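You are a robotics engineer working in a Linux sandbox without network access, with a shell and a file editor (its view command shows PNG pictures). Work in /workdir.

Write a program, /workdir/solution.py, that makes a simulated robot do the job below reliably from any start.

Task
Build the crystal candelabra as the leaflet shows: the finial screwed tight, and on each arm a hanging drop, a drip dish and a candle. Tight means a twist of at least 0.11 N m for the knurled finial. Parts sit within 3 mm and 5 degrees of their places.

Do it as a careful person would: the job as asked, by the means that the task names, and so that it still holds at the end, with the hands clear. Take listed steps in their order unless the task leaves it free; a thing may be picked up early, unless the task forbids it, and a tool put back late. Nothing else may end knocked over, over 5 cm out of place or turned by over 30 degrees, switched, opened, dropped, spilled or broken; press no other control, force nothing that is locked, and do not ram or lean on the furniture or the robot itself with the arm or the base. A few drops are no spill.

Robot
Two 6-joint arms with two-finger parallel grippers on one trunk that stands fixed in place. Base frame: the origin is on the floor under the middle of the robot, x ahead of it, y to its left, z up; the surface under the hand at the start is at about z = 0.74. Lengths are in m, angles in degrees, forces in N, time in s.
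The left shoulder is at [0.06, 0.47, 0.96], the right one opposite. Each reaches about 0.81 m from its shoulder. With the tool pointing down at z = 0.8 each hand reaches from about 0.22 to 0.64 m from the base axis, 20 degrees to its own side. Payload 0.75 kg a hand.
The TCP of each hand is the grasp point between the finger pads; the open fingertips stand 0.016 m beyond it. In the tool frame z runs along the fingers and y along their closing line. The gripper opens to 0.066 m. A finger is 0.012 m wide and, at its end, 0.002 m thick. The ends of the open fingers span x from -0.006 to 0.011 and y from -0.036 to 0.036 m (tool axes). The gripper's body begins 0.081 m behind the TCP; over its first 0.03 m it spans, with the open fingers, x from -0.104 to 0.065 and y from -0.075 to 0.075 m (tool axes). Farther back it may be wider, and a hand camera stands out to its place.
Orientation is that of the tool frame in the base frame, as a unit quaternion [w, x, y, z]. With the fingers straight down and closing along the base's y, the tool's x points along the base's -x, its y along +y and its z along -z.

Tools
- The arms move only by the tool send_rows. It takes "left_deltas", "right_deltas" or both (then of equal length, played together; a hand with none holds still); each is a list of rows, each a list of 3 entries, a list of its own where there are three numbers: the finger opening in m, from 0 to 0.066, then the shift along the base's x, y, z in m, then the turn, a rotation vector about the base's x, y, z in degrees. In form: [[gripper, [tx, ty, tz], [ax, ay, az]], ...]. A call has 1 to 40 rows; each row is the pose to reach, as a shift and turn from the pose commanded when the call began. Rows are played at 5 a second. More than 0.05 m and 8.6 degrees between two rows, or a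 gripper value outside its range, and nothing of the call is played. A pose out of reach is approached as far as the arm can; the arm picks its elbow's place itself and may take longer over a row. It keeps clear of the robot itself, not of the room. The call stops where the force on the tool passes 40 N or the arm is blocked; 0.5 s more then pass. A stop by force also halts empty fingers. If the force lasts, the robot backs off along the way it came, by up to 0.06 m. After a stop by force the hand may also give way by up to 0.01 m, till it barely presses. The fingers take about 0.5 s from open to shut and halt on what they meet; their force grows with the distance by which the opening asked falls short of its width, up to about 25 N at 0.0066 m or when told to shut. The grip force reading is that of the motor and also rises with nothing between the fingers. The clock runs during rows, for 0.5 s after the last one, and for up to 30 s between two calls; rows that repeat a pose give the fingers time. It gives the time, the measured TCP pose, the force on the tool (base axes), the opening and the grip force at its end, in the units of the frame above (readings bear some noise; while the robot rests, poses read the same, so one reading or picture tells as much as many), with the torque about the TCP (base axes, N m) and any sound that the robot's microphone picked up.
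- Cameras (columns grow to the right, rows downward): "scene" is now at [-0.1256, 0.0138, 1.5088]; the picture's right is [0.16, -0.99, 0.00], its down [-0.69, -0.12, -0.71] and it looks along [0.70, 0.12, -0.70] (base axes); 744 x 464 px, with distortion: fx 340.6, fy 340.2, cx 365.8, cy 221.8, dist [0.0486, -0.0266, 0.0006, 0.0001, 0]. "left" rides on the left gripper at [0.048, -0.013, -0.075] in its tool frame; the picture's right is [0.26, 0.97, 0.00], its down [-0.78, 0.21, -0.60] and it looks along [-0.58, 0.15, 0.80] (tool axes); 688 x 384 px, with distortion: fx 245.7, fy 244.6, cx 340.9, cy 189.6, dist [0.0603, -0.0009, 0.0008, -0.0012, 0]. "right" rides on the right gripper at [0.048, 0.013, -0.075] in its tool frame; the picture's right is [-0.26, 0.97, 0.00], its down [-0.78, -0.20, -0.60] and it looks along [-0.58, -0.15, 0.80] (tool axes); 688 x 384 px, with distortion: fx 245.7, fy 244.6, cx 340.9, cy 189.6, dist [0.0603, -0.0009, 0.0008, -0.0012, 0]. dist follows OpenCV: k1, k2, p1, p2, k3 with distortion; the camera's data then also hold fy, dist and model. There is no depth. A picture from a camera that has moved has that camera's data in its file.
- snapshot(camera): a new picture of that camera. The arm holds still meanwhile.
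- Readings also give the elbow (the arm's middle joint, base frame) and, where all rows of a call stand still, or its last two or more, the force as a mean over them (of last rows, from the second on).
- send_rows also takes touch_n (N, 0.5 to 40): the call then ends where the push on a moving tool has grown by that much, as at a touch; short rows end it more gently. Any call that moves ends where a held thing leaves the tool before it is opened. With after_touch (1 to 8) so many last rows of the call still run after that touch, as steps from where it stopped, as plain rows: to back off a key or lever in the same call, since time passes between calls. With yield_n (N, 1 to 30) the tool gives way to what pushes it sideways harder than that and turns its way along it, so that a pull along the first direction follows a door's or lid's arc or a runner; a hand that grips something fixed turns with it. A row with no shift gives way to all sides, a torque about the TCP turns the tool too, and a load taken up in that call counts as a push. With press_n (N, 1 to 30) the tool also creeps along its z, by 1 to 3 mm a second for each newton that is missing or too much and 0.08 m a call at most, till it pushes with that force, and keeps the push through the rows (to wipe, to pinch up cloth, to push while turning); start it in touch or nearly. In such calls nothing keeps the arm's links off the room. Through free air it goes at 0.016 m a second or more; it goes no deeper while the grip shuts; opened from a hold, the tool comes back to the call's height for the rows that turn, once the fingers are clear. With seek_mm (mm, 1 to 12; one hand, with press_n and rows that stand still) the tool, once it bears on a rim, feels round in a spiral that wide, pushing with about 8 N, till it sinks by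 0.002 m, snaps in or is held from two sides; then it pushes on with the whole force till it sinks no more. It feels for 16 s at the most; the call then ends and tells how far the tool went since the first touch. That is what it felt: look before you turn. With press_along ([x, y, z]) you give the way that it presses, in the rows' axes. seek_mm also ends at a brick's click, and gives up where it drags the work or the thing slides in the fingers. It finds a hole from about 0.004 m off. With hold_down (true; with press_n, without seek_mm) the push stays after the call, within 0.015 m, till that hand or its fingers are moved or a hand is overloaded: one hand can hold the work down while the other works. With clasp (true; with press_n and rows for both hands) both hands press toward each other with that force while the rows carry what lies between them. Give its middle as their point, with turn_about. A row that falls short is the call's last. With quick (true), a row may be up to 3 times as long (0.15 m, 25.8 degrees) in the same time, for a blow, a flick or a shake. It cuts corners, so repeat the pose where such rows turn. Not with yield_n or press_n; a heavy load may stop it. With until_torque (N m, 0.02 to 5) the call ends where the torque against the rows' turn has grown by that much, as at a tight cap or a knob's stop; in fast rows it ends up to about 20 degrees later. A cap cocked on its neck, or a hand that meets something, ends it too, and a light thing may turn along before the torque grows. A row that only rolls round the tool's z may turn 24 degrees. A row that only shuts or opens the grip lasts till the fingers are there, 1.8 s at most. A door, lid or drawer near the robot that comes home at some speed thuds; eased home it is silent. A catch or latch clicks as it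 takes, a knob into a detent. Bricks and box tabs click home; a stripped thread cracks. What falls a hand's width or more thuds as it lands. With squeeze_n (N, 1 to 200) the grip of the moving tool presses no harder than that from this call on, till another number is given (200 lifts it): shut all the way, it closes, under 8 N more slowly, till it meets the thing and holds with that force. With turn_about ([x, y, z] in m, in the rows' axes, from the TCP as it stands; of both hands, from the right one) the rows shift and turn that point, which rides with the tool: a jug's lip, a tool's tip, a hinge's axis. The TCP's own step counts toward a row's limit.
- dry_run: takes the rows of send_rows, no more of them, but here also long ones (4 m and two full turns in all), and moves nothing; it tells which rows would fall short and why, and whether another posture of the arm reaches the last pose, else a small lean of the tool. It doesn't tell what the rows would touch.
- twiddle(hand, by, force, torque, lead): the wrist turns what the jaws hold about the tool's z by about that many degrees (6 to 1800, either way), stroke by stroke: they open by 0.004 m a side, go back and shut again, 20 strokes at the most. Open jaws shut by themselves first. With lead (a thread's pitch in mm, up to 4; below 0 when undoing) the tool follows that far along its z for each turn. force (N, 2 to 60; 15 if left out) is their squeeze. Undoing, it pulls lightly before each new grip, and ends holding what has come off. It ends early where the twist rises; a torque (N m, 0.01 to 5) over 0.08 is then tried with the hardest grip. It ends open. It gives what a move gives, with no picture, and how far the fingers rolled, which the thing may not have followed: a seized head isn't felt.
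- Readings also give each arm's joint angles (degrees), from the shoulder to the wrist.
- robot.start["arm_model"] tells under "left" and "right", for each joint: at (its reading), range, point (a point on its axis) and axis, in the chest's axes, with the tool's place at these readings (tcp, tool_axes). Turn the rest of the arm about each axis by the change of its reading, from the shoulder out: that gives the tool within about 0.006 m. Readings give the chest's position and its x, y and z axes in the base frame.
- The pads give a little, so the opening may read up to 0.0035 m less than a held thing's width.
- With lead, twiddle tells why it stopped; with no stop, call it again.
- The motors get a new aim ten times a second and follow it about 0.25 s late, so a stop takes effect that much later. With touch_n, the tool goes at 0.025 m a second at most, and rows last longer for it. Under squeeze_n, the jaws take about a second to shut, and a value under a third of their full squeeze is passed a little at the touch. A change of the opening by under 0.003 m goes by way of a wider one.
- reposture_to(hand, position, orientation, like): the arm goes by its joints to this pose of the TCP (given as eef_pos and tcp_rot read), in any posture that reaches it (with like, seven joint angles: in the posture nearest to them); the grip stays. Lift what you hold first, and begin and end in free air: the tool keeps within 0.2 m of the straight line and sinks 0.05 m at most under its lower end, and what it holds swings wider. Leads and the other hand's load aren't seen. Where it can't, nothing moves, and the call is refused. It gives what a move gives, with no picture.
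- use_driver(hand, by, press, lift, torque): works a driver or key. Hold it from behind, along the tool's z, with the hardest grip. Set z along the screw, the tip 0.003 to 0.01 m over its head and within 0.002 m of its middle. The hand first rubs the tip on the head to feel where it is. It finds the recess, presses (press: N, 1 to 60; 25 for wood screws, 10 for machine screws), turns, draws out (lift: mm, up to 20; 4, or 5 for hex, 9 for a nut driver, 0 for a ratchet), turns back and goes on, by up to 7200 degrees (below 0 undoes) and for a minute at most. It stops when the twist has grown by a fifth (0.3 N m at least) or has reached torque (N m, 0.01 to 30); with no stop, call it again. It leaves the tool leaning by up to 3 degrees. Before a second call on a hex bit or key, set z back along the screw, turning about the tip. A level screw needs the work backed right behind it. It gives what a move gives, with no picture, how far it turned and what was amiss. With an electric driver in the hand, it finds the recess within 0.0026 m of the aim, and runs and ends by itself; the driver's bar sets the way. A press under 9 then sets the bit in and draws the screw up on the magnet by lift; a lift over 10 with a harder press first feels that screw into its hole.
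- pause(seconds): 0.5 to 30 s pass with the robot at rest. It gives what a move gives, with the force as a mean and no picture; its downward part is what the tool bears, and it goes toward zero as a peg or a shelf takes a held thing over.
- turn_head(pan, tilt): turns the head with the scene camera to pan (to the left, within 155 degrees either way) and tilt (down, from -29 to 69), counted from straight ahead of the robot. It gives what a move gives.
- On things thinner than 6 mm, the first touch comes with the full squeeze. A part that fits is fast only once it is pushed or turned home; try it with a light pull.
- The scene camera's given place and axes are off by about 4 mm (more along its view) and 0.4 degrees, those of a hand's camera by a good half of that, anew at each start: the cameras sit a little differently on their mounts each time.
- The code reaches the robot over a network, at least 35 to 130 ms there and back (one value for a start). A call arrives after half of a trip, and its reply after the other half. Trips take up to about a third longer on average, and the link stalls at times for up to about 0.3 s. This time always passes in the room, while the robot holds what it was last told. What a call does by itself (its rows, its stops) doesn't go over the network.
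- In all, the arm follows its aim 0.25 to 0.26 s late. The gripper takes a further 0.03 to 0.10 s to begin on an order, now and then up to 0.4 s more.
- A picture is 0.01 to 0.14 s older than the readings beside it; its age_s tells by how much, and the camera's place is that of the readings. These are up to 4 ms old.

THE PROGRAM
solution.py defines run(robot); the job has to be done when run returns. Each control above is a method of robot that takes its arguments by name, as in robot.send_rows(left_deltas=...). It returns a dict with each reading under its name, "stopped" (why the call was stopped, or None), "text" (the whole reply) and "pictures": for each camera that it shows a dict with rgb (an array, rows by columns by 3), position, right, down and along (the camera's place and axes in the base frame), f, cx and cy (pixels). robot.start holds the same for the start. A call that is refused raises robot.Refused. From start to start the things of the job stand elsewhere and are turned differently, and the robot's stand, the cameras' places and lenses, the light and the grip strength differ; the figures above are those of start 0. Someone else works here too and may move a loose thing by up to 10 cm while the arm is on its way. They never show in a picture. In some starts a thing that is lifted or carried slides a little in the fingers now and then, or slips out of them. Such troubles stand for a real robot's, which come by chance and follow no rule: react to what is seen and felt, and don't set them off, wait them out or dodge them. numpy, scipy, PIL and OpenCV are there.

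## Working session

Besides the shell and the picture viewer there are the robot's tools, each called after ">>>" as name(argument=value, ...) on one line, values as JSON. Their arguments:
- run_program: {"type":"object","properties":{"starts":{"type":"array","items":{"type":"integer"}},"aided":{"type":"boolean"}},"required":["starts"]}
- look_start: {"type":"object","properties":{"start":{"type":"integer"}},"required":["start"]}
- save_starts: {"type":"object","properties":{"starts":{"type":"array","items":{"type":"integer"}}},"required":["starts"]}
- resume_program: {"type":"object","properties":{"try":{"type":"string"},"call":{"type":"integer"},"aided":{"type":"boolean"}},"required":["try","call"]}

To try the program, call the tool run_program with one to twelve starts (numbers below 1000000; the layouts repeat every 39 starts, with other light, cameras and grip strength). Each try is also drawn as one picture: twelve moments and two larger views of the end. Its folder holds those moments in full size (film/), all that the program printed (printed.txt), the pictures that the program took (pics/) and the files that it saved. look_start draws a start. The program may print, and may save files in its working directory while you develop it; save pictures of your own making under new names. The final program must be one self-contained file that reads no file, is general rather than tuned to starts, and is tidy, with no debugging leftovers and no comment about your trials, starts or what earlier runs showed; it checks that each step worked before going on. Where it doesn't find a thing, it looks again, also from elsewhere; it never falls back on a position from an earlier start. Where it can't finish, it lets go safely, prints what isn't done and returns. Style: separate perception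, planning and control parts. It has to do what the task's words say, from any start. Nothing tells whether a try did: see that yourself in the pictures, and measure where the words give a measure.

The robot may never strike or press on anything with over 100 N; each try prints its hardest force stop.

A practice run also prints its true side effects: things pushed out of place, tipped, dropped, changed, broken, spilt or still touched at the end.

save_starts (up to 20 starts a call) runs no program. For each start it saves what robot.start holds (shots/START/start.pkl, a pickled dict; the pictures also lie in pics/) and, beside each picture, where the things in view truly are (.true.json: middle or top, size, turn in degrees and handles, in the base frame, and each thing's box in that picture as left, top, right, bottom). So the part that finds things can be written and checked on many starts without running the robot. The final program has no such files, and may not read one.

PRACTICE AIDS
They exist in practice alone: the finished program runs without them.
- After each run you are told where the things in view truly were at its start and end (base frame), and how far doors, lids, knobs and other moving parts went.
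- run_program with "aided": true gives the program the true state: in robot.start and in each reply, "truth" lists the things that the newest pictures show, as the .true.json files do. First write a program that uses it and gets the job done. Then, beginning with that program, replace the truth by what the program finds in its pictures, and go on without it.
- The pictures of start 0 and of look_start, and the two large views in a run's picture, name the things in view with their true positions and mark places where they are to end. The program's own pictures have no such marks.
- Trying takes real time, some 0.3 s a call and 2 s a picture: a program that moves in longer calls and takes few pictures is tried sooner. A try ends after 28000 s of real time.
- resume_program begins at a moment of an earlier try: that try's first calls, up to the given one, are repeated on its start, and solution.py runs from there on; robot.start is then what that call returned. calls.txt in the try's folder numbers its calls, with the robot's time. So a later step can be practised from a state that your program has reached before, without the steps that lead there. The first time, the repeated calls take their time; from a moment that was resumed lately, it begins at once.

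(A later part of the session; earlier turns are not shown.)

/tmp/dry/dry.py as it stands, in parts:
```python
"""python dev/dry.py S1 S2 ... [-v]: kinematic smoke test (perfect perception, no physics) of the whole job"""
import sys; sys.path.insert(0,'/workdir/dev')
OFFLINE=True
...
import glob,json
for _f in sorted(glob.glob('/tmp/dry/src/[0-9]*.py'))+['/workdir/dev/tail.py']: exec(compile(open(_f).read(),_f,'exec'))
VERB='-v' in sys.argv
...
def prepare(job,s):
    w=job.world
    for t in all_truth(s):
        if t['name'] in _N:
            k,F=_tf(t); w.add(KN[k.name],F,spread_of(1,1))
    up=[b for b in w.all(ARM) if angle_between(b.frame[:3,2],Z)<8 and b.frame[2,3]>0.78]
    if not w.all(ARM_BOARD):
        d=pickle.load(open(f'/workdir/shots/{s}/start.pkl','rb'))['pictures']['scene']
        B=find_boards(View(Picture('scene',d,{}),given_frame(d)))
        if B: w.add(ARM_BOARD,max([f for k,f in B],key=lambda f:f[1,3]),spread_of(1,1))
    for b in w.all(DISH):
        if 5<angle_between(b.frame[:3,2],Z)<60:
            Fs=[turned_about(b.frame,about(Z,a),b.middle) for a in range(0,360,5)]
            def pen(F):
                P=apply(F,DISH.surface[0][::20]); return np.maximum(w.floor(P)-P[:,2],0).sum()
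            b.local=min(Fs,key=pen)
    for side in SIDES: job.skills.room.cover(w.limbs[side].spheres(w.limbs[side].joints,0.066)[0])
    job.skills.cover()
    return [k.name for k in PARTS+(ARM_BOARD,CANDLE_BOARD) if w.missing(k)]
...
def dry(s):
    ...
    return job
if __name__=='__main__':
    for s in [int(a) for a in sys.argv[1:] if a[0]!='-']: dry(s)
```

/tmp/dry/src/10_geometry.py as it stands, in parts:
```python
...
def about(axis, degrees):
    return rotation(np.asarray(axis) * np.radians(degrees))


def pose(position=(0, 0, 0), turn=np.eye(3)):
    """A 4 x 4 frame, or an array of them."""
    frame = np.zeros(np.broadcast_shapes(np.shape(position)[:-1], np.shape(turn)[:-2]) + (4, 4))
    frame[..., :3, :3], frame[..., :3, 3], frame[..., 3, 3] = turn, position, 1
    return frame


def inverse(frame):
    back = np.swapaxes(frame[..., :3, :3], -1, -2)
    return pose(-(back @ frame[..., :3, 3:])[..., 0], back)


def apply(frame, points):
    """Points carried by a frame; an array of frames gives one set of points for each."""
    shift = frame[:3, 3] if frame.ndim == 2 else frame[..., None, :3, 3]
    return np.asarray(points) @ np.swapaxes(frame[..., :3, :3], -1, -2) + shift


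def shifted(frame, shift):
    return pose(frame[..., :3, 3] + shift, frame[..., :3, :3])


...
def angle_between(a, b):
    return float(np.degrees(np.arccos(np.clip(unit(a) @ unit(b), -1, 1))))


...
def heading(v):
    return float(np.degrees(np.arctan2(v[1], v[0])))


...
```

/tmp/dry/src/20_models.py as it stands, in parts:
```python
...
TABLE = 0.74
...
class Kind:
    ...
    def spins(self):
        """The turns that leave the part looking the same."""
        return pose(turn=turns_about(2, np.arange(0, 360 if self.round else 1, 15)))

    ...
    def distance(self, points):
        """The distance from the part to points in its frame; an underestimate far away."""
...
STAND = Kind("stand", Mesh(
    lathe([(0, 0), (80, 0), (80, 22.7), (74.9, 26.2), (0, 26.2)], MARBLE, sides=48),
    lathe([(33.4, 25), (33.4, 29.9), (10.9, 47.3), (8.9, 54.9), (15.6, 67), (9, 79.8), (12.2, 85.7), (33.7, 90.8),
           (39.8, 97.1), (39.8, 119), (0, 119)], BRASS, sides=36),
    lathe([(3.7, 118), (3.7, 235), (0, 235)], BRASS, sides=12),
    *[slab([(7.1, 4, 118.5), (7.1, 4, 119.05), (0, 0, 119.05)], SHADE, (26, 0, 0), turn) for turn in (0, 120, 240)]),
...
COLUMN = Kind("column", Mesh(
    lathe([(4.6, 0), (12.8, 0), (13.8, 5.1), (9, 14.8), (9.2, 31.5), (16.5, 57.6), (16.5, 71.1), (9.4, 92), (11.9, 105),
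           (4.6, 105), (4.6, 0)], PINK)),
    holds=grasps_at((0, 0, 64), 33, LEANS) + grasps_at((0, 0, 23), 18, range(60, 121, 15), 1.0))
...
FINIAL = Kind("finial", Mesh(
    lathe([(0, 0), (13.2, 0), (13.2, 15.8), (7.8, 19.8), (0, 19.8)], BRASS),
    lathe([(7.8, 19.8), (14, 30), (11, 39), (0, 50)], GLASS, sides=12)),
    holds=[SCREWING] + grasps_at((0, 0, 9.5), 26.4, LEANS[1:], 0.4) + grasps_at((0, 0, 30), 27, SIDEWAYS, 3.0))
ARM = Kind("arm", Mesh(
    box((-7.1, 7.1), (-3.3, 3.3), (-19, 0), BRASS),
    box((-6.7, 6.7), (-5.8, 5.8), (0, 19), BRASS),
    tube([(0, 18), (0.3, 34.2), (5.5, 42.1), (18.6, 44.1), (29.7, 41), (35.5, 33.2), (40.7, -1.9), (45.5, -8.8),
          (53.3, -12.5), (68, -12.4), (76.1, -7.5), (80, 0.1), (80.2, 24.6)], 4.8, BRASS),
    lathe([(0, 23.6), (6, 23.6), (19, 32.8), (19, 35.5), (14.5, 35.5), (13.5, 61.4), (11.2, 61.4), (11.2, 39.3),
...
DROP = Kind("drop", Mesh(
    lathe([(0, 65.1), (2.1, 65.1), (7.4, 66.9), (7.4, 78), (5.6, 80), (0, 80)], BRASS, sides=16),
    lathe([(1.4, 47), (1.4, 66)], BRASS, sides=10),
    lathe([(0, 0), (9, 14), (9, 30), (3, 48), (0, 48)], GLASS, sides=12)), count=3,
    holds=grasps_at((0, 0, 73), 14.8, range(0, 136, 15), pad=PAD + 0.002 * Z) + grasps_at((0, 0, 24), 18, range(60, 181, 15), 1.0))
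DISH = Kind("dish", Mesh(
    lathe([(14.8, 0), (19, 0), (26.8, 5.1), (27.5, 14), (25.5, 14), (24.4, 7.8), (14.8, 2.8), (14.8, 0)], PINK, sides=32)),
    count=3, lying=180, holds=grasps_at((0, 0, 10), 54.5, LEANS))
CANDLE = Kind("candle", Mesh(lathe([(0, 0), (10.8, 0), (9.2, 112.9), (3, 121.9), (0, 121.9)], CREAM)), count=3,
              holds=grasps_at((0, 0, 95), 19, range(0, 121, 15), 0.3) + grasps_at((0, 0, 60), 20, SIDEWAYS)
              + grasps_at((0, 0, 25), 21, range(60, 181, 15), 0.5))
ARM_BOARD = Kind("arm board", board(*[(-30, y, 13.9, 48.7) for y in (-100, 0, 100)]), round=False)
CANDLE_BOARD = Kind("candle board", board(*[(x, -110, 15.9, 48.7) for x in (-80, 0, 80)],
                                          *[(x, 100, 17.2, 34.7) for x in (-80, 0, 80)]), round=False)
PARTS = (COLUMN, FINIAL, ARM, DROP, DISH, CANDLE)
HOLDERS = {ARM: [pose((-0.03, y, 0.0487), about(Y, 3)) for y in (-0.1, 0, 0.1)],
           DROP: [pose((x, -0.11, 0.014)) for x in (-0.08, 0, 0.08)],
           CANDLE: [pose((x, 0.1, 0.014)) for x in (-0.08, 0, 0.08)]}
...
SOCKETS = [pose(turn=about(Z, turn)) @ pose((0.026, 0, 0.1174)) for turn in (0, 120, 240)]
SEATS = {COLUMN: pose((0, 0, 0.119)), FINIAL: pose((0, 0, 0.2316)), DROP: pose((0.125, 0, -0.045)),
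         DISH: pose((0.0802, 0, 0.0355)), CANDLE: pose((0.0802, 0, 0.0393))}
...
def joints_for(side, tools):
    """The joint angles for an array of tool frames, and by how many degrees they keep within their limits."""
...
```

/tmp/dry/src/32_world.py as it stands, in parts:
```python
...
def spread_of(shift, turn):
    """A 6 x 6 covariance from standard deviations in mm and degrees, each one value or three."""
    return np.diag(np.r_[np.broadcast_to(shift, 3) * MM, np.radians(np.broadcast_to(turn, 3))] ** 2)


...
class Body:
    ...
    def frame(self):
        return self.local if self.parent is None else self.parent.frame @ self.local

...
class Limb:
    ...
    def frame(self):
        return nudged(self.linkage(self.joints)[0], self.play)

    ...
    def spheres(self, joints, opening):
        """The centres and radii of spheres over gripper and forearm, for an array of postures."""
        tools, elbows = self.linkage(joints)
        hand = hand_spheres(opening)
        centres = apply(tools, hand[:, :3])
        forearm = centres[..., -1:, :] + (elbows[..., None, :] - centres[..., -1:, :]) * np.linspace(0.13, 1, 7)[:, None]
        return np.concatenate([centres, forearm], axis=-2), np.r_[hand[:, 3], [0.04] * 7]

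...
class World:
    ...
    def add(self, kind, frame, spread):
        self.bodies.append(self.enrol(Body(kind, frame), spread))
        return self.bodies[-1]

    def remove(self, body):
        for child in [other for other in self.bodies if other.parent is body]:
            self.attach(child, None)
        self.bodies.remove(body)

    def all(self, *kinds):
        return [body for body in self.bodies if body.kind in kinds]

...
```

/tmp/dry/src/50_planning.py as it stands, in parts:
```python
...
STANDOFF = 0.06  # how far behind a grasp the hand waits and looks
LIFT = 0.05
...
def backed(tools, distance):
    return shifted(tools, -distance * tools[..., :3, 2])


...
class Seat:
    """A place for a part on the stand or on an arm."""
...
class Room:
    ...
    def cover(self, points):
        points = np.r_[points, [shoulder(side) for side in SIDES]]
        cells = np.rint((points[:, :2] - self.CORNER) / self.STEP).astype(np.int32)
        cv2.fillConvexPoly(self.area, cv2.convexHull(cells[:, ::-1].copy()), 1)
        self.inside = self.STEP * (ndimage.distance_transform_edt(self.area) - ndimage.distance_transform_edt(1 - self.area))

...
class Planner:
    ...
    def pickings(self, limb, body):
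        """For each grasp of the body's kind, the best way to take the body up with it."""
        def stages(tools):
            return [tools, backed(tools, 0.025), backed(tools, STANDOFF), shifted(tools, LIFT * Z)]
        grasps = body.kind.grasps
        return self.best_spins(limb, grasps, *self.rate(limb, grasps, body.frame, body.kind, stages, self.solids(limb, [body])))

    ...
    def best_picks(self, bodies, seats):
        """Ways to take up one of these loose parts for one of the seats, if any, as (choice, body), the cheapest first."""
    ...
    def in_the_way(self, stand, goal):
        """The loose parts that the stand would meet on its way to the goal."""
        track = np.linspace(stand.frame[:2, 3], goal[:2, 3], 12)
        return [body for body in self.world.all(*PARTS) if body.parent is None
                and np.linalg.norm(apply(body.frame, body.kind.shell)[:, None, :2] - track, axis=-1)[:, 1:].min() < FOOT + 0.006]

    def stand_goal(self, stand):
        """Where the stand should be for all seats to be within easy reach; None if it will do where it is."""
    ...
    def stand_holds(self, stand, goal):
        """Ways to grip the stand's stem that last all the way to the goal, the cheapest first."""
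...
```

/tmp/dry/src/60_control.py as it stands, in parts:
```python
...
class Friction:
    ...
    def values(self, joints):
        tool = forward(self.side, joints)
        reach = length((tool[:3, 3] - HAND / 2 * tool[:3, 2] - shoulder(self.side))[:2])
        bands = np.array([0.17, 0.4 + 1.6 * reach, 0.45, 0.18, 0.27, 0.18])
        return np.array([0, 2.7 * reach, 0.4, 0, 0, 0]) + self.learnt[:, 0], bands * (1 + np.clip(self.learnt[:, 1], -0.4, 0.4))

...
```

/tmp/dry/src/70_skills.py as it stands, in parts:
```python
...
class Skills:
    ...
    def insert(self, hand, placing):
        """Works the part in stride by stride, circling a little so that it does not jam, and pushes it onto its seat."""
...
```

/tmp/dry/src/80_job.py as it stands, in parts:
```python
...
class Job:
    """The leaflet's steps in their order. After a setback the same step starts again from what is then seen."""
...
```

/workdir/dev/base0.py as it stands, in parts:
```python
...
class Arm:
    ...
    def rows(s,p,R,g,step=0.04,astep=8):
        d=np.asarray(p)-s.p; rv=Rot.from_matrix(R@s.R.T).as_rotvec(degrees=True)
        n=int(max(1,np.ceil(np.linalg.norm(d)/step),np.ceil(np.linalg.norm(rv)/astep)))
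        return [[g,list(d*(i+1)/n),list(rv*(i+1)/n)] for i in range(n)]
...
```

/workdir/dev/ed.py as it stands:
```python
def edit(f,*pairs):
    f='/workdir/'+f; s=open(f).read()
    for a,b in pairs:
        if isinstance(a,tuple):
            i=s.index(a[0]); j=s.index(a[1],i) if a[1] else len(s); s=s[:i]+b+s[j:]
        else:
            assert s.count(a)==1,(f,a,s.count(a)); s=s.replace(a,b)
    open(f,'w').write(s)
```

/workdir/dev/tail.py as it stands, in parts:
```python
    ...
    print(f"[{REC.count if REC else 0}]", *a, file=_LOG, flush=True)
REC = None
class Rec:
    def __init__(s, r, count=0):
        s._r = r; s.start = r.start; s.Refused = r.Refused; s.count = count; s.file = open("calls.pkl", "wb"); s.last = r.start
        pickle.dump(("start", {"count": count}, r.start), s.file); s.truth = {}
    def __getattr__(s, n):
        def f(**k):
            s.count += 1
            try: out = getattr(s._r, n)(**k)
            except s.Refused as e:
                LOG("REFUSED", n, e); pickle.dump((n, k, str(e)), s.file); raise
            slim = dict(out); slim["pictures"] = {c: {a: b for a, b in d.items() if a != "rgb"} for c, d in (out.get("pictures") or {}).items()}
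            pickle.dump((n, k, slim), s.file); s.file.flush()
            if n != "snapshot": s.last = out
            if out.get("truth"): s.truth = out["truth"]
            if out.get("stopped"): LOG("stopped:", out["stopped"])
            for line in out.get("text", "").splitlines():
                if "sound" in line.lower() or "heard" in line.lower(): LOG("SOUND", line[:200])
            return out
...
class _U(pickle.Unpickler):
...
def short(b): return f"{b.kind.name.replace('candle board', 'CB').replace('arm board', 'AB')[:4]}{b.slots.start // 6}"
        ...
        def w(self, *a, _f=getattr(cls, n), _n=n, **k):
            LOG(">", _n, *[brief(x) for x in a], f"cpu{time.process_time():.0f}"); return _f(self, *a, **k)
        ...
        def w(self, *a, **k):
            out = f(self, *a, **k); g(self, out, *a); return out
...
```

View /workdir/runs/021_start11/film.png

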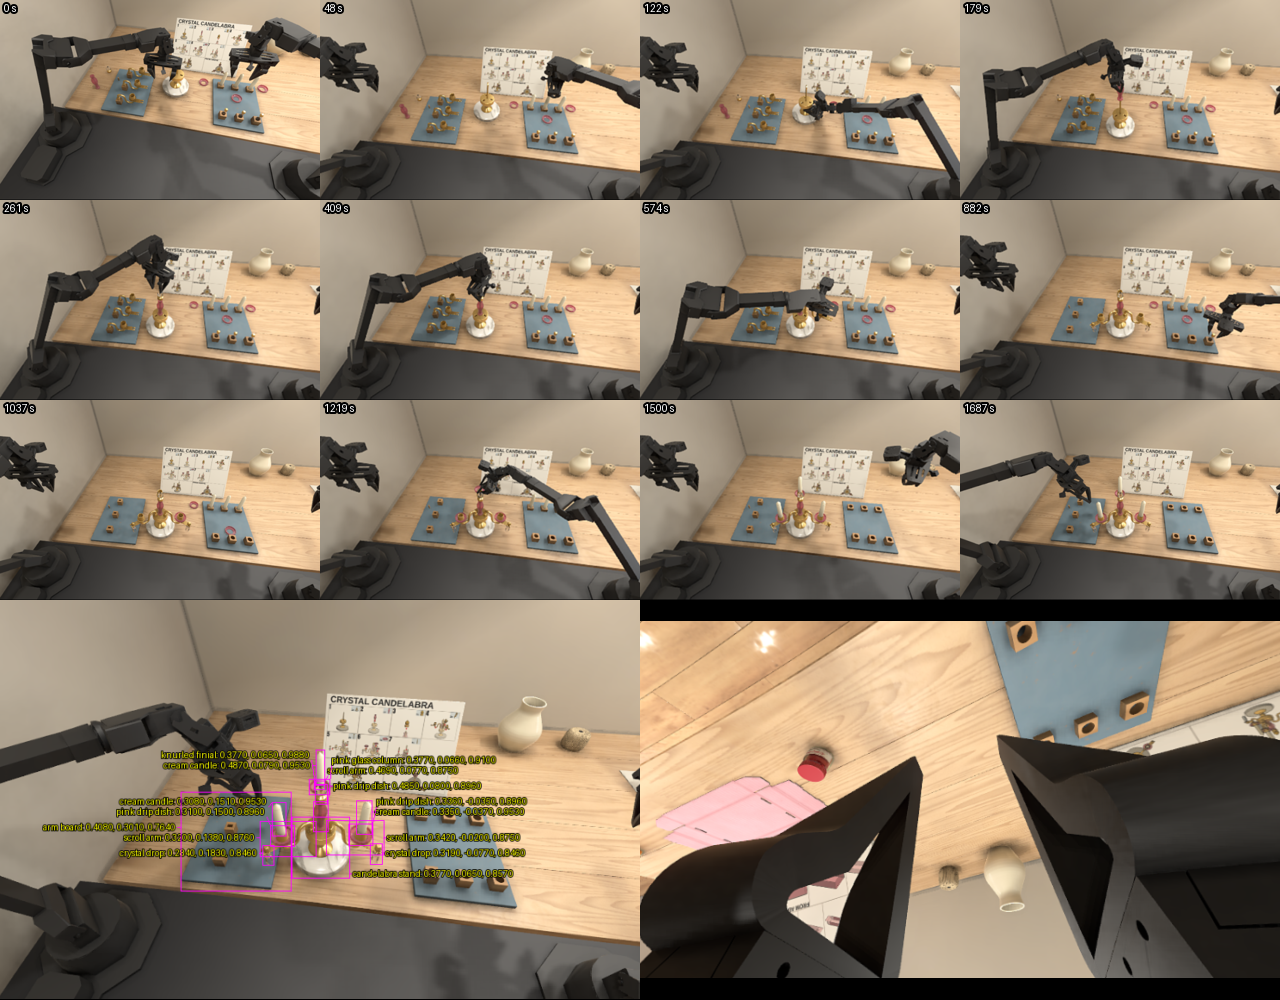

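```bash
cd /workdir; python - <<'E'
import sys; sys.path.insert(0,'dev')
from ed import edit
edit('dev/tail.py',("            s.count += 1\n","            s.count += 1\n            if s.count - s.first > MAXCALLS or time.time() - s.t0 > MAXWALL: raise TimeoutError('budget')\n"),
("s.truth = {}\n","s.truth = {}; s.first = count; s.t0 = time.time()\n"),("REC = None\n","REC = None\nMAXCALLS, MAXWALL = 900, 3000\n"))
edit('dev/dry.py',("    for b in w.all(DISH):\n","""    if not w.all(CANDLE_BOARD):
        c,d=w.all(CANDLE),w.all(DROP); yv=np.mean([b.middle for b in c],0)-np.mean([b.middle for b in d],0)
        R=about(Z,heading(yv)-90); p=np.mean([b.middle for b in c],0)-0.1*R[:,1]; w.add(CANDLE_BOARD,pose((p[0],p[1],TABLE),R),spread_of(1,1))
    if not w.all(ARM_BOARD):
        opts=[pose(b.frame[:3,3],about(Z,heading(b.frame[:3,0])))@inverse(pose(h[:3,3])) for b in up for h in HOLDERS[ARM]]
        F=min(opts,key=lambda F:abs(F[0,3]-w.all(CANDLE_BOARD)[0].frame[0,3])); F[2,3]=TABLE; w.add(ARM_BOARD,F,spread_of(1,1))
    for b in w.all(DISH):
"""))
E
cat > dev/feas2.py <<'E'
"""planning-only feasibility of each stage"""
import sys; sys.path.insert(0,'/workdir/dev'); A=sys.argv[1:]; sys.argv=['x']
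exec(open('/workdir/dev/dry.py').read().replace("__name__=='__main__'","0"))
p=builtins.print
def staged(s,until=None,report=True):
    global REC
    REC=R(); job=Job(None); prepare(job,s); P=job.planner; w=job.world; S=job.stand; out=[f'{s}: stand {(S.frame[:2,3]*1e3).round().tolist()}']
    goal=P.stand_goal(S)
    if goal is not None:
        ob=P.in_the_way(S,goal); out.append(f'-> {(goal[:2,3]*1e3).round().tolist()} way{[b.kind.name for b in ob]}')
        for b in ob:
            if not P.best_picks([b],[]): out.append('NOPICK')
            w.remove(b)
        if until is STAND: return job,goal
        if not P.stand_holds(S,goal): out.append('NOHOLD')
        S.local=goal; job.skills.cover()
    for kind in PARTS:
        if kind is until: return job
        bases=[S] if kind in (COLUMN,FINIAL) else w.all(ARM)
        seats=job.seats[kind]=[Seat(kind,S,k) for k in SOCKETS] if kind is ARM else [Seat(kind,b,SEATS[kind]) for b in bases]
        for seat in seats:
            loose=[b for b in w.all(kind) if b.parent is None]
            if loose:
                opts=[(min([c.cost for l in w.limbs.values() for c in P.pickings(l,b)]),b) for b in loose] if report else [(0,loose[0])]
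                c,b=min(opts,key=lambda o:o[0])
                if c>4: out.append(f'{kind.name}{(b.middle*1e3).round().tolist()}t{angle_between(b.frame[:3,2],Z):.0f}:{c:.1f}')
            else: b=w.add(kind,np.eye(4),spread_of(1,1))
            b.parent,b.local=seat.base,seat.local; seat.part=b
    p(*out,flush=True)
if __name__=='__main__' and A:
    for s in A: staged(int(s))
E
(timeout 500 python dev/feas2.py $(seq 0 2 38) > /tmp/d1.txt 2>&1 &) ; timeout 500 python dev/feas2.py $(seq 1 2 38) > /tmp/d2.txt 2>&1; sleep 15; cat /tmp/d1.txt /tmp/d2.txt | sort -n | sed 's/\.0//g' | cut -c1-250
```

```text
0: stand [368, -24] -> [353, -54] way[]
1: stand [493, 160]
2: stand [366, 200] dish[574, -147, 755]t25:inf
3: stand [451, 193]
4: stand [486, 93] -> [366, 123] way[]
5: stand [387, 91]
6: stand [502, 117] -> [397, 147] way[] dish[668, -213, 747]t0:inf
7: stand [385, 60]
8: stand [494, -9] -> [404, 111] way['column']
9: stand [507, 104] -> [387, 134] way[] NOHOLD dish[306, 34, 747]t0:inf
10: stand [390, 85]
11: stand [490, 38] -> [340, 53] way[]
12: stand [414, 74] dish[592, -44, 747]t0:inf dish[599, -292, 761]t0:inf
13: stand [395, 46] -> [365, 76] way[]
14: stand [433, 96] finial[428, 459, 779]t0:inf dish[671, -240, 751]t11:inf
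15: stand [384, 122]
16: stand [579, 151] -> [384, 151] way['dish'] dish[630, -175, 759]t38:inf
17: stand [483, 116] -> [363, 71] way[] dish[309, 181, 747]t0:inf
18: stand [414, -77] dish[459, 57, 747]t0:inf
19: stand [356, -30] dish[527, -98, 747]t0:inf
20: stand [460, -31] -> [370, 104] way['dish'] finial[644, 308, 753]t93:inf
21: stand [394, 28] -> [364, 73] way[] dish[569, -90, 747]t0:inf
22: stand [370, 198] dish[585, 65, 747]t0:inf dish[615, -206, 751]t12:inf
23: stand [401, 51] -> [371, 66] way[]
24: stand [487, 24] -> [382, 84] way[]
25: stand [448, 62] -> [373, 92] way[]
26: stand [460, 22] -> [370, 67] way[] finial[379, 188, 765]t0:inf
27: stand [522, 157] -> [372, 127] way['dish']
28: stand [394, 106]
29: stand [488, 23] -> [368, 113] way['finial']
30: stand [460, 66] -> [370, 96] way[] dish[525, -93, 747]t0:inf
31: stand [393, 220] dish[535, 134, 747]t0:inf
32: stand [457, 130] dish[590, -347, 751]t12:inf dish[386, -31, 751]t11:inf
33: stand [427, 40] -> [367, 85] way[] dish[581, -56, 747]t0:4.1 dish[303, -398, 751]t12:4.2
34: stand [385, 62]
35: stand [493, 72] -> [373, 102] way[] NOHOLD dish[324, -6, 747]t0:inf
36: stand [431, 63] -> [371, 108] way[] dish[582, -240, 757]t31:inf dish[555, -98, 747]t0:inf
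37: stand [346, 52] dish[513, -5, 747]t0:inf
38: stand [388, -33] -> [373, 72] way[] dish[571, -118, 754]t24:inf
```

```bash
cd /workdir; cat > dev/why.py <<'E'
import sys; sys.path.insert(0,'/workdir/dev'); B=sys.argv[1:]; sys.argv=['x']
exec(open('/workdir/dev/feas2.py').read())
def why(job,b,n=2):
    P=job.planner; w=job.world; rows=[]
    for l in w.limbs.values():
        for g in b.kind.grasps:
            T=b.frame@b.kind.spins@g.frame
            J,room=l.joints_for(np.array([T,backed(T,0.025),backed(T,STANDOFF),shifted(T,LIFT*Z)]))
            for k in np.flatnonzero(room.min(0)>-3):
                C,Rr=l.spheres(J[:,k],g.opening); G={}
                for o in w.bodies:
                    if o is not b:
                        d=o.kind.distance(apply(inverse(o.frame),C.reshape(-1,3))).reshape(4,-1)-Rr; G[short(o)]=(d.min(),np.unravel_index(d.argmin(),d.shape))
                d=P.room.distance(C.reshape(-1,3)).reshape(4,-1)-Rr; G['room']=(d.min(),np.unravel_index(d.argmin(),d.shape))
                who=min(G,key=lambda k:G[k][0])
                rows.append((min(G[who][0]*1e3,3*room[:,k].min()),f"{l.side[0]} lean{angle_between(T[k,:3,2],-Z):.0f} room{room[:,k].round().astype(int).tolist()} {who} {G[who][0]*1e3:.0f} st{G[who][1][0]} sph{G[who][1][1]-len(Rr)}"))
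    p(b.kind.name,(b.middle*1e3).round().astype(int).tolist(),' | '.join(r[1] for r in sorted(rows,reverse=True)[:n]))
if B:
  for a in B:
    s,k=a.split(':'); kind=KN[k]; job=staged(int(s),kind,False)
    for b in job.world.all(kind):
        if not np.isfinite(min(c.cost for l in job.world.limbs.values() for c in job.planner.pickings(l,b))): p(s,end=' '); why(job,b)
E
(timeout 500 python dev/why.py 2:dish 6:dish 12:dish 14:dish 14:finial 16:dish 20:finial 26:finial  > /tmp/d1.txt 2>&1 &) ; timeout 500 python dev/why.py 19:dish 21:dish 22:dish 30:dish 32:dish 36:dish 38:dish 37:dish > /tmp/d2.txt 2>&1; sleep 8; cat /tmp/d1.txt /tmp/d2.txt | sort -n | cut -c1-250
```

```text
2 dish [574, -147, 755] r lean21 room[6, 10, 14, 11] room 0 st0 sph-49 | r lean21 room[1, 1, 2, -1] cand19 -2 st0 sph-24
6 dish [668, -213, 747] r lean30 room[5, 10, 17, 10] cand19 -9 st2 sph-16 | r lean45 room[-2, 3, 9, 4] cand19 -12 st0 sph-20
12 dish [592, -44, 747] r lean30 room[1, 7, 14, 6] cand11 -0 st2 sph-19 | r lean30 room[0, 6, 13, 5] cand11 -1 st2 sph-14
12 dish [599, -292, 761] r lean0 room[8, 10, 13, 12] cand19 -2 st0 sph-14 | r lean0 room[8, 10, 13, 12] cand19 -2 st0 sph-14
14 dish [671, -240, 751] r lean26 room[6, 11, 18, 11] cand19 -12 st1 sph-18 | r lean34 room[6, 11, 17, 11] cand19 -13 st0 sph-13
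14 finial [428, 459, 779] l lean30 room[4, 5, 5, 6] arm12 -1 st0 sph-53 | l lean0 room[16, 20, 26, 25] AB23 -1 st0 sph-63
16 dish [630, -175, 759] r lean40 room[4, 8, 14, 9] room -15 st2 sph-19 | r lean25 room[9, 13, 19, 13] cand19 -17 st1 sph-16
19 dish [527, -98, 747] r lean30 room[1, 3, 6, 6] cand11 -4 st0 sph-24 | r lean15 room[1, 4, 7, 6] arm8 -6 st1 sph-14
20 finial [644, 308, 753] l lean12 room[6, 9, 14, 10] arm16 1 st0 sph-14 | l lean15 room[0, 2, 5, 4] room 1 st0 sph-78
21 dish [569, -90, 747] r lean15 room[2, 6, 12, 6] cand11 -5 st1 sph-19 | r lean30 room[-3, 1, 6, 2] CB22 -2 st0 sph-43
22 dish [585, 65, 747] l lean30 room[3, 8, 15, 8] fini21 -7 st0 sph-4 | l lean30 room[-2, 3, 10, 3] arm16 -9 st0 sph-6
22 dish [615, -206, 751] r lean27 room[1, 4, 8, 5] CB23 0 st0 sph-74 | r lean17 room[9, 13, 18, 14] room -0 st0 sph-49
26 finial [379, 188, 765] l lean30 room[11, 12, 13, 13] arm12 0 st0 sph-24 | l lean15 room[27, 30, 33, 34] AB23 -1 st0 sph-43
30 dish [525, -93, 747] r lean15 room[4, 7, 11, 8] CB22 -2 st0 sph-44 | r lean15 room[-1, 2, 5, 4] CB22 0 st0 sph-45
32 dish [386, -31, 751] r lean51 room[5, 6, 8, 11] CB22 0 st0 sph-46 | l lean51 room[8, 9, 10, 8] CB22 0 st0 sph-46
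32 dish [590, -347, 751] r lean39 room[5, 6, 8, 7] room 1 st0 sph-76 | r lean23 room[3, 4, 3, 8] CB22 1 st0 sph-51
36 dish [555, -98, 747] r lean45 room[7, 11, 15, 13] CB22 1 st0 sph-44 | r lean15 room[6, 10, 16, 11] cand11 -1 st1 sph-19
36 dish [582, -240, 757] r lean22 room[5, 7, 9, 9] room 0 st0 sph-49 | r lean15 room[7, 10, 12, 12] cand15 -0 st0 sph-13
37 dish [513, -5, 747] r lean60 room[2, 4, 7, -1] room -2 st0 sph-14 | r lean30 room[9, 12, 12, 14] cand11 -7 st0 sph-11
38 dish [571, -118, 754] r lean21 room[3, 7, 12, 8] cand11 -3 st0 sph-19 | r lean44 room[5, 9, 13, 11] arm12 -5 st2 sph-8
```

```bash
cd /workdir
for s in 3 13; do echo "== $s"; awk '/> take \[.fini/{f=1} f' runs/021_start$s/log.txt | grep -v 'slide err' | head -34 | cut -c1-175; done
```

```text
== 3
[48] > take ['fini24']  cpu20
[49] > close_in left fini24 <left c2.7 w26 h0.0 lean90 tool0 at[0.421, 0.612, 0.763]> cpu21
[50]   look left AB9:95 !arm19:72/c100/s1/n54 fini24:63(7.0,12)
[52]   look left AB9:100 fini24:61(1.2,2)
[56]   grip 0.0 -> 26.8 32.9
[58]   look left AB9:100 fini24:66(2.6,2)
[58] checkpoint
[58] > put left <left c0.6 w26 h0.0 lean90 tool90 at[0.458, 0.202, 0.984]> cpu22
[61]   look left fini24:61(0.4,1)
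[61]   WATCH fini24  offset [0.4, -0.6, 15.6] depth -12.2 tilt [0.1, 0.9, 0.0]
[63]   look left !colu20:66/c78/s2/n32 fini24:58(0.4,1)
[63]   WATCH fini24  offset [-0.6, 0.3, 6.4] depth -3.0 tilt [-0.0, 0.4, 0.0]
[64]   press err [-0.1, -1.7, -2.6] 0.5deg F [6.8, -6.2, -3.4]
[65]   look left colu20:68 fini24:61(1.4,2)
[65]   WATCH fini24  offset [1.0, -1.4, 1.4] depth 2.0 tilt [0.2, -0.0, 0.0]
[67]   press err [0.5, 7.8, -0.4] 0.9deg F [-16.9, 11.6, 6.9]
[67] > release left fini24 stan10 cpu26
[69]   grip 44.8 -> 45.1 0.0
[71]   look left colu20:53(1.2,0) fini24:58(3.9,1)
[71]   seated? fini24 [-4.2, 6.2, 2.0] tilt [-0.5, 0.1, 0.0] misses 0
[71] > inspect     fini24 cpu26
[73]   look left !stan10:15/c79/s0/n124 !colu20:30/c60/s2/n60 fini24:94(9.7,1)
[75]   look left CB8:87(2.1,0) AB9:78(1.4,0) !stan10:13/c66/s0/n152 !colu20:18/c44/s1/n105 !fini24:96/c54/s1/n28 !fini24:93/c61/s0/n28
[75]   seated? fini24 [-6.3, 14.9, 1.5] tilt [-0.2, -0.4, 0.0] misses 0
[75] SETBACK the finial does not sit right
[75] checkpoint
[75] > find_stand_again stan10 cpu27
[76]   look scene CB8:98 AB9:82(1.9,0) arm11:90 arm12:85 stan10:87(5.1,3) arm19:73(1.4,0) dish23:82(1.9,1) dish22:82(1.5,0) dish21:94 colu20:91 drop15:93 cand16:88(1.4,0) cand
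[79]   look scene CB8:99 AB9:80(1.6,0) arm11:92 arm12:86 stan10:86(3.1,1) arm19:71(1.2,0) dish22:82 dish23:90 dish21:94 colu20:93 fini24:85 drop15:86 cand16:88 cand17:92 cand1
[79]   look scene CB8:99 AB9:80(1.5,0) arm11:91 arm12:86 stan10:86(2.2,1) arm19:73(1.0,0) dish22:85 dish23:88 dish21:94 colu20:93 fini24:85 drop15:86 cand16:88 cand17:88 cand1
[79] > take ['fini24']  cpu30
[81] > close_in left fini24 <left c0.5 w26 h0.0 lean0 tool0 at[0.461, 0.209, 0.989]> cpu30
[82]   look left stan10:98 colu20:98 AB9:89 !fini24:90/c39/s0/n41 !fini24:85/c36/s0/n39
[84]   look left stan10:99 CB8:88 colu20:97 !fini24:69/c53/s2/n55 !fini24:58/c45/s1/n55
== 13
[64] > take ['fini24']  cpu23
[65] > close_in left fini24 <left c2.0 w26 h0.0 lean0 tool5 at[0.373, 0.519, 0.759]> cpu24
[66]   look left AB9:74(1.3,0) arm12:91 arm13:100 !fini24:71/c100/s4/n31
[68]   look left AB9:69 arm12:73 !fini24:72/c87/s3/n46 !fini24:67/c87/s1/n46
[72]   grip 0.0 -> 26.4 23.0
[74]   look left AB9:76 arm12:91 fini24:80(2.7,6)
[74] checkpoint
[74] > put left <left c0.3 w26 h0.0 lean6 tool5 at[0.364, 0.114, 0.992]> cpu25
[77]   look left stan10:77(1.5,0) AB9:59(1.6,0) arm11:77 colu20:93 !fini24:80/c52/s1/n60 !fini24:71/c45/s0/n55
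[77]   WATCH fini24 UNSEEN offset [1.1, 0.8, 22.4] depth -19.0 tilt [-0.1, -0.2, 0.0]
[79]   look left stan10:78(1.2,0) AB9:63 arm11:76 colu20:74 !fini24:73/c47/s1/n60 !fini24:71/c41/s0/n56
[79]   WATCH fini24 UNSEEN offset [0.1, -0.1, 5.5] depth -2.1 tilt [-0.1, 0.1, 0.0]
[80]   press err [-0.5, 0.9, -3.0] 0.7deg F [-10.6, 10.5, -4.9]
[81]   look left stan10:75 arm11:76 AB9:60 colu20:86 !fini24:82/c53/s0/n60 !fini24:69/c55/s0/n55
[81]   WATCH fini24 UNSEEN offset [-1.2, 0.4, 0.5] depth 2.9 tilt [0.2, 0.7, 0.0]
[83]   press err [-2.2, -0.5, -1.4] 0.7deg F [-9.0, 8.3, 0.9]
[83] > release left fini24 stan10 cpu27
[85]   grip 44.4 -> 45.0 0.0
[87]   look left stan10:77(1.6,0) AB9:71(1.7,0) arm12:81 arm11:87 colu20:91(1.0,1) !fini24:82/c100/s2/n38 !fini24:77/c95/s0/n39
[87] > inspect     fini24 cpu27
[89]   look left AB9:71 stan10:74(1.4,0) colu20:95
[91]   look left arm11:83(1.2,0) stan10:68(1.3,0) AB9:89 colu20:67 fini24:83(3.0,2)
[91]   seated? fini24 [-1.2, -0.1, -3.3] tilt [-0.9, -0.0, 0.0] misses 0
[91] SETBACK the finial does not sit right
[91] checkpoint
[91] > take ['fini24']  cpu27
[93] > close_in left fini24 <left c0.5 w26 h0.0 lean0 tool1 at[0.362, 0.115, 0.985]> cpu28
[94]   look left stan10:68(1.7,0) colu20:86(1.1,1) !fini24:82/c59/s0/n39 !fini24:74/c64/s0/n39
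[96]   look left stan10:73 colu20:74 fini24:75
[100]   grip 0.0 -> 27.5 23.3
[101] stopped: stopped in row 11 (left hand): the force on the tool passed its limit at 40 N (the readings are from after the stop); the commanded pose is now the measured one
[102] SETBACK the left arm stopped: stopped in row 11 (left hand): the force on the tool passed its limit at 40 N (the readings are from after the stop); the commanded pose is
[102] checkpoint
[103]   look left !stan10:14/c75/s0/n124 !colu20:25/c44/s0/n108 !fini24:57/c54/s9/n63 !fini24:88/c52/s4/n42
```

```bash
cd /workdir; awk '/> take \[.fini/{f=1} f' runs/021_start9/log.txt | grep -v 'slide err' | head -60 | grep -E 'WATCH|SETB|seated|> |grip|press' | cut -c1-150; timeout 200 python dev/replay.py 021_start13 0 96 66 74 77 81 87 91 > /tmp/o.txt 2>&1; tail -2 /tmp/o.txt | cut -c1-200
```

```text
[80] > take ['fini24']  cpu38
[83] > close_in left fini24 <left c1.6 w26 h0.0 lean0 tool4 at[0.508, 0.541, 0.76]> cpu45
[89]   grip 0.0 -> 26.1 26.1
[91] > put left <left c0.2 w26 h0.0 lean0 tool1 at[0.384, 0.134, 0.988]> cpu46
[93]   WATCH fini24 UNSEEN offset [-1.7, -0.7, 16.3] depth -12.9 tilt [0.4, 0.4, 0.0]
[95]   WATCH fini24 UNSEEN offset [0.3, 0.2, 7.8] depth -4.4 tilt [0.1, -0.2, 0.0]
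[96]   press err [-2.2, 1.2, 2.7] 0.1deg F [-10.6, 12.0, -0.1]
[97]   WATCH fini24 UNSEEN offset [-2.6, 0.4, 6.0] depth -2.6 tilt [0.0, 0.0, 0.0]
[100]   WATCH fini24 UNSEEN offset [-0.8, 1.1, 9.2] depth -5.8 tilt [0.3, -0.2, 0.0]
[101]   press err [0.5, 1.4, 2.0] 0.6deg F [-6.2, 8.1, -2.1]
[102]   WATCH fini24 UNSEEN offset [1.9, 0.9, 5.4] depth -2.0 tilt [-0.2, -0.5, 0.0]
[105]   WATCH fini24 UNSEEN offset [-0.9, 2.0, 8.8] depth -5.4 tilt [0.0, 0.1, 0.0]
[107]   press err [-1.8, 1.4, 2.7] 0.2deg F [-10.3, 11.2, -0.2]
[108]   WATCH fini24 UNSEEN offset [-1.9, -0.1, 6.1] depth -2.7 tilt [-0.2, -0.1, 0.0]
[111]   WATCH fini24 UNSEEN offset [-0.0, 1.6, 9.3] depth -5.9 tilt [0.1, -0.3, 0.0]
[112]   press err [2.2, 0.5, -1.6] 0.3deg F [-3.1, 6.8, -5.7]
[113]   WATCH fini24 UNSEEN offset [3.7, 0.4, 1.8] depth 1.6 tilt [0.2, -0.2, 0.0]
[116]   WATCH fini24  offset [-2.3, -1.8, 7.0] depth -3.6 tilt [-5.7, 3.4, 0.0]
[118]   press err [2.8, 0.3, 0.4] 0.9deg F [-4.6, 9.2, -1.0]
[119]   WATCH fini24 UNSEEN offset [2.3, -0.1, 3.7] depth -0.3 tilt [-0.3, -0.9, 0.0]
[119] SETBACK the finial does not find its opening
[120] > put left <left c0.7 w26 h0.0 lean7 tool7 at[0.389, 0.135, 0.988]> cpu50
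[122]   WATCH fini24  offset [0.5, 1.0, 19.4] depth -16.0 tilt [1.8, -3.2, 0.0]
[124]   WATCH fini24  offset [0.1, -0.6, 8.3] depth -4.9 tilt [0.1, 0.2, 0.0]
[125]   press err [0.1, 0.4, -1.7] 0.5deg F [-7.2, 7.3, -2.6]
[126]   WATCH fini24 UNSEEN offset [0.0, 0.4, 1.7] depth 1.7 tilt [0.1, -0.4, 0.0]
[129]   press err [-4.4, 0.7, -0.8] 0.8deg F [-14.1, 9.6, -0.8]
[129] > release left fini24 stan10 cpu51
[131]   grip 44.1 -> 43.5 0.2
[133] > inspect     fini24 cpu52
[137]   seated? fini24 [1.9, -5.6, 0.8] tilt [-0.2, -0.6, 0.0] misses 0
[137] SETBACK the finial does not sit right
[137] > find_stand_again stan10 cpu52
[140] > take ['fini24']  cpu55
[95]   slide err [-0.1, 1.2, -0.9] 15.0deg F [6.3, -6.3, 3.7]
[96]   look left stan10:73 colu20:74 fini24:75
```

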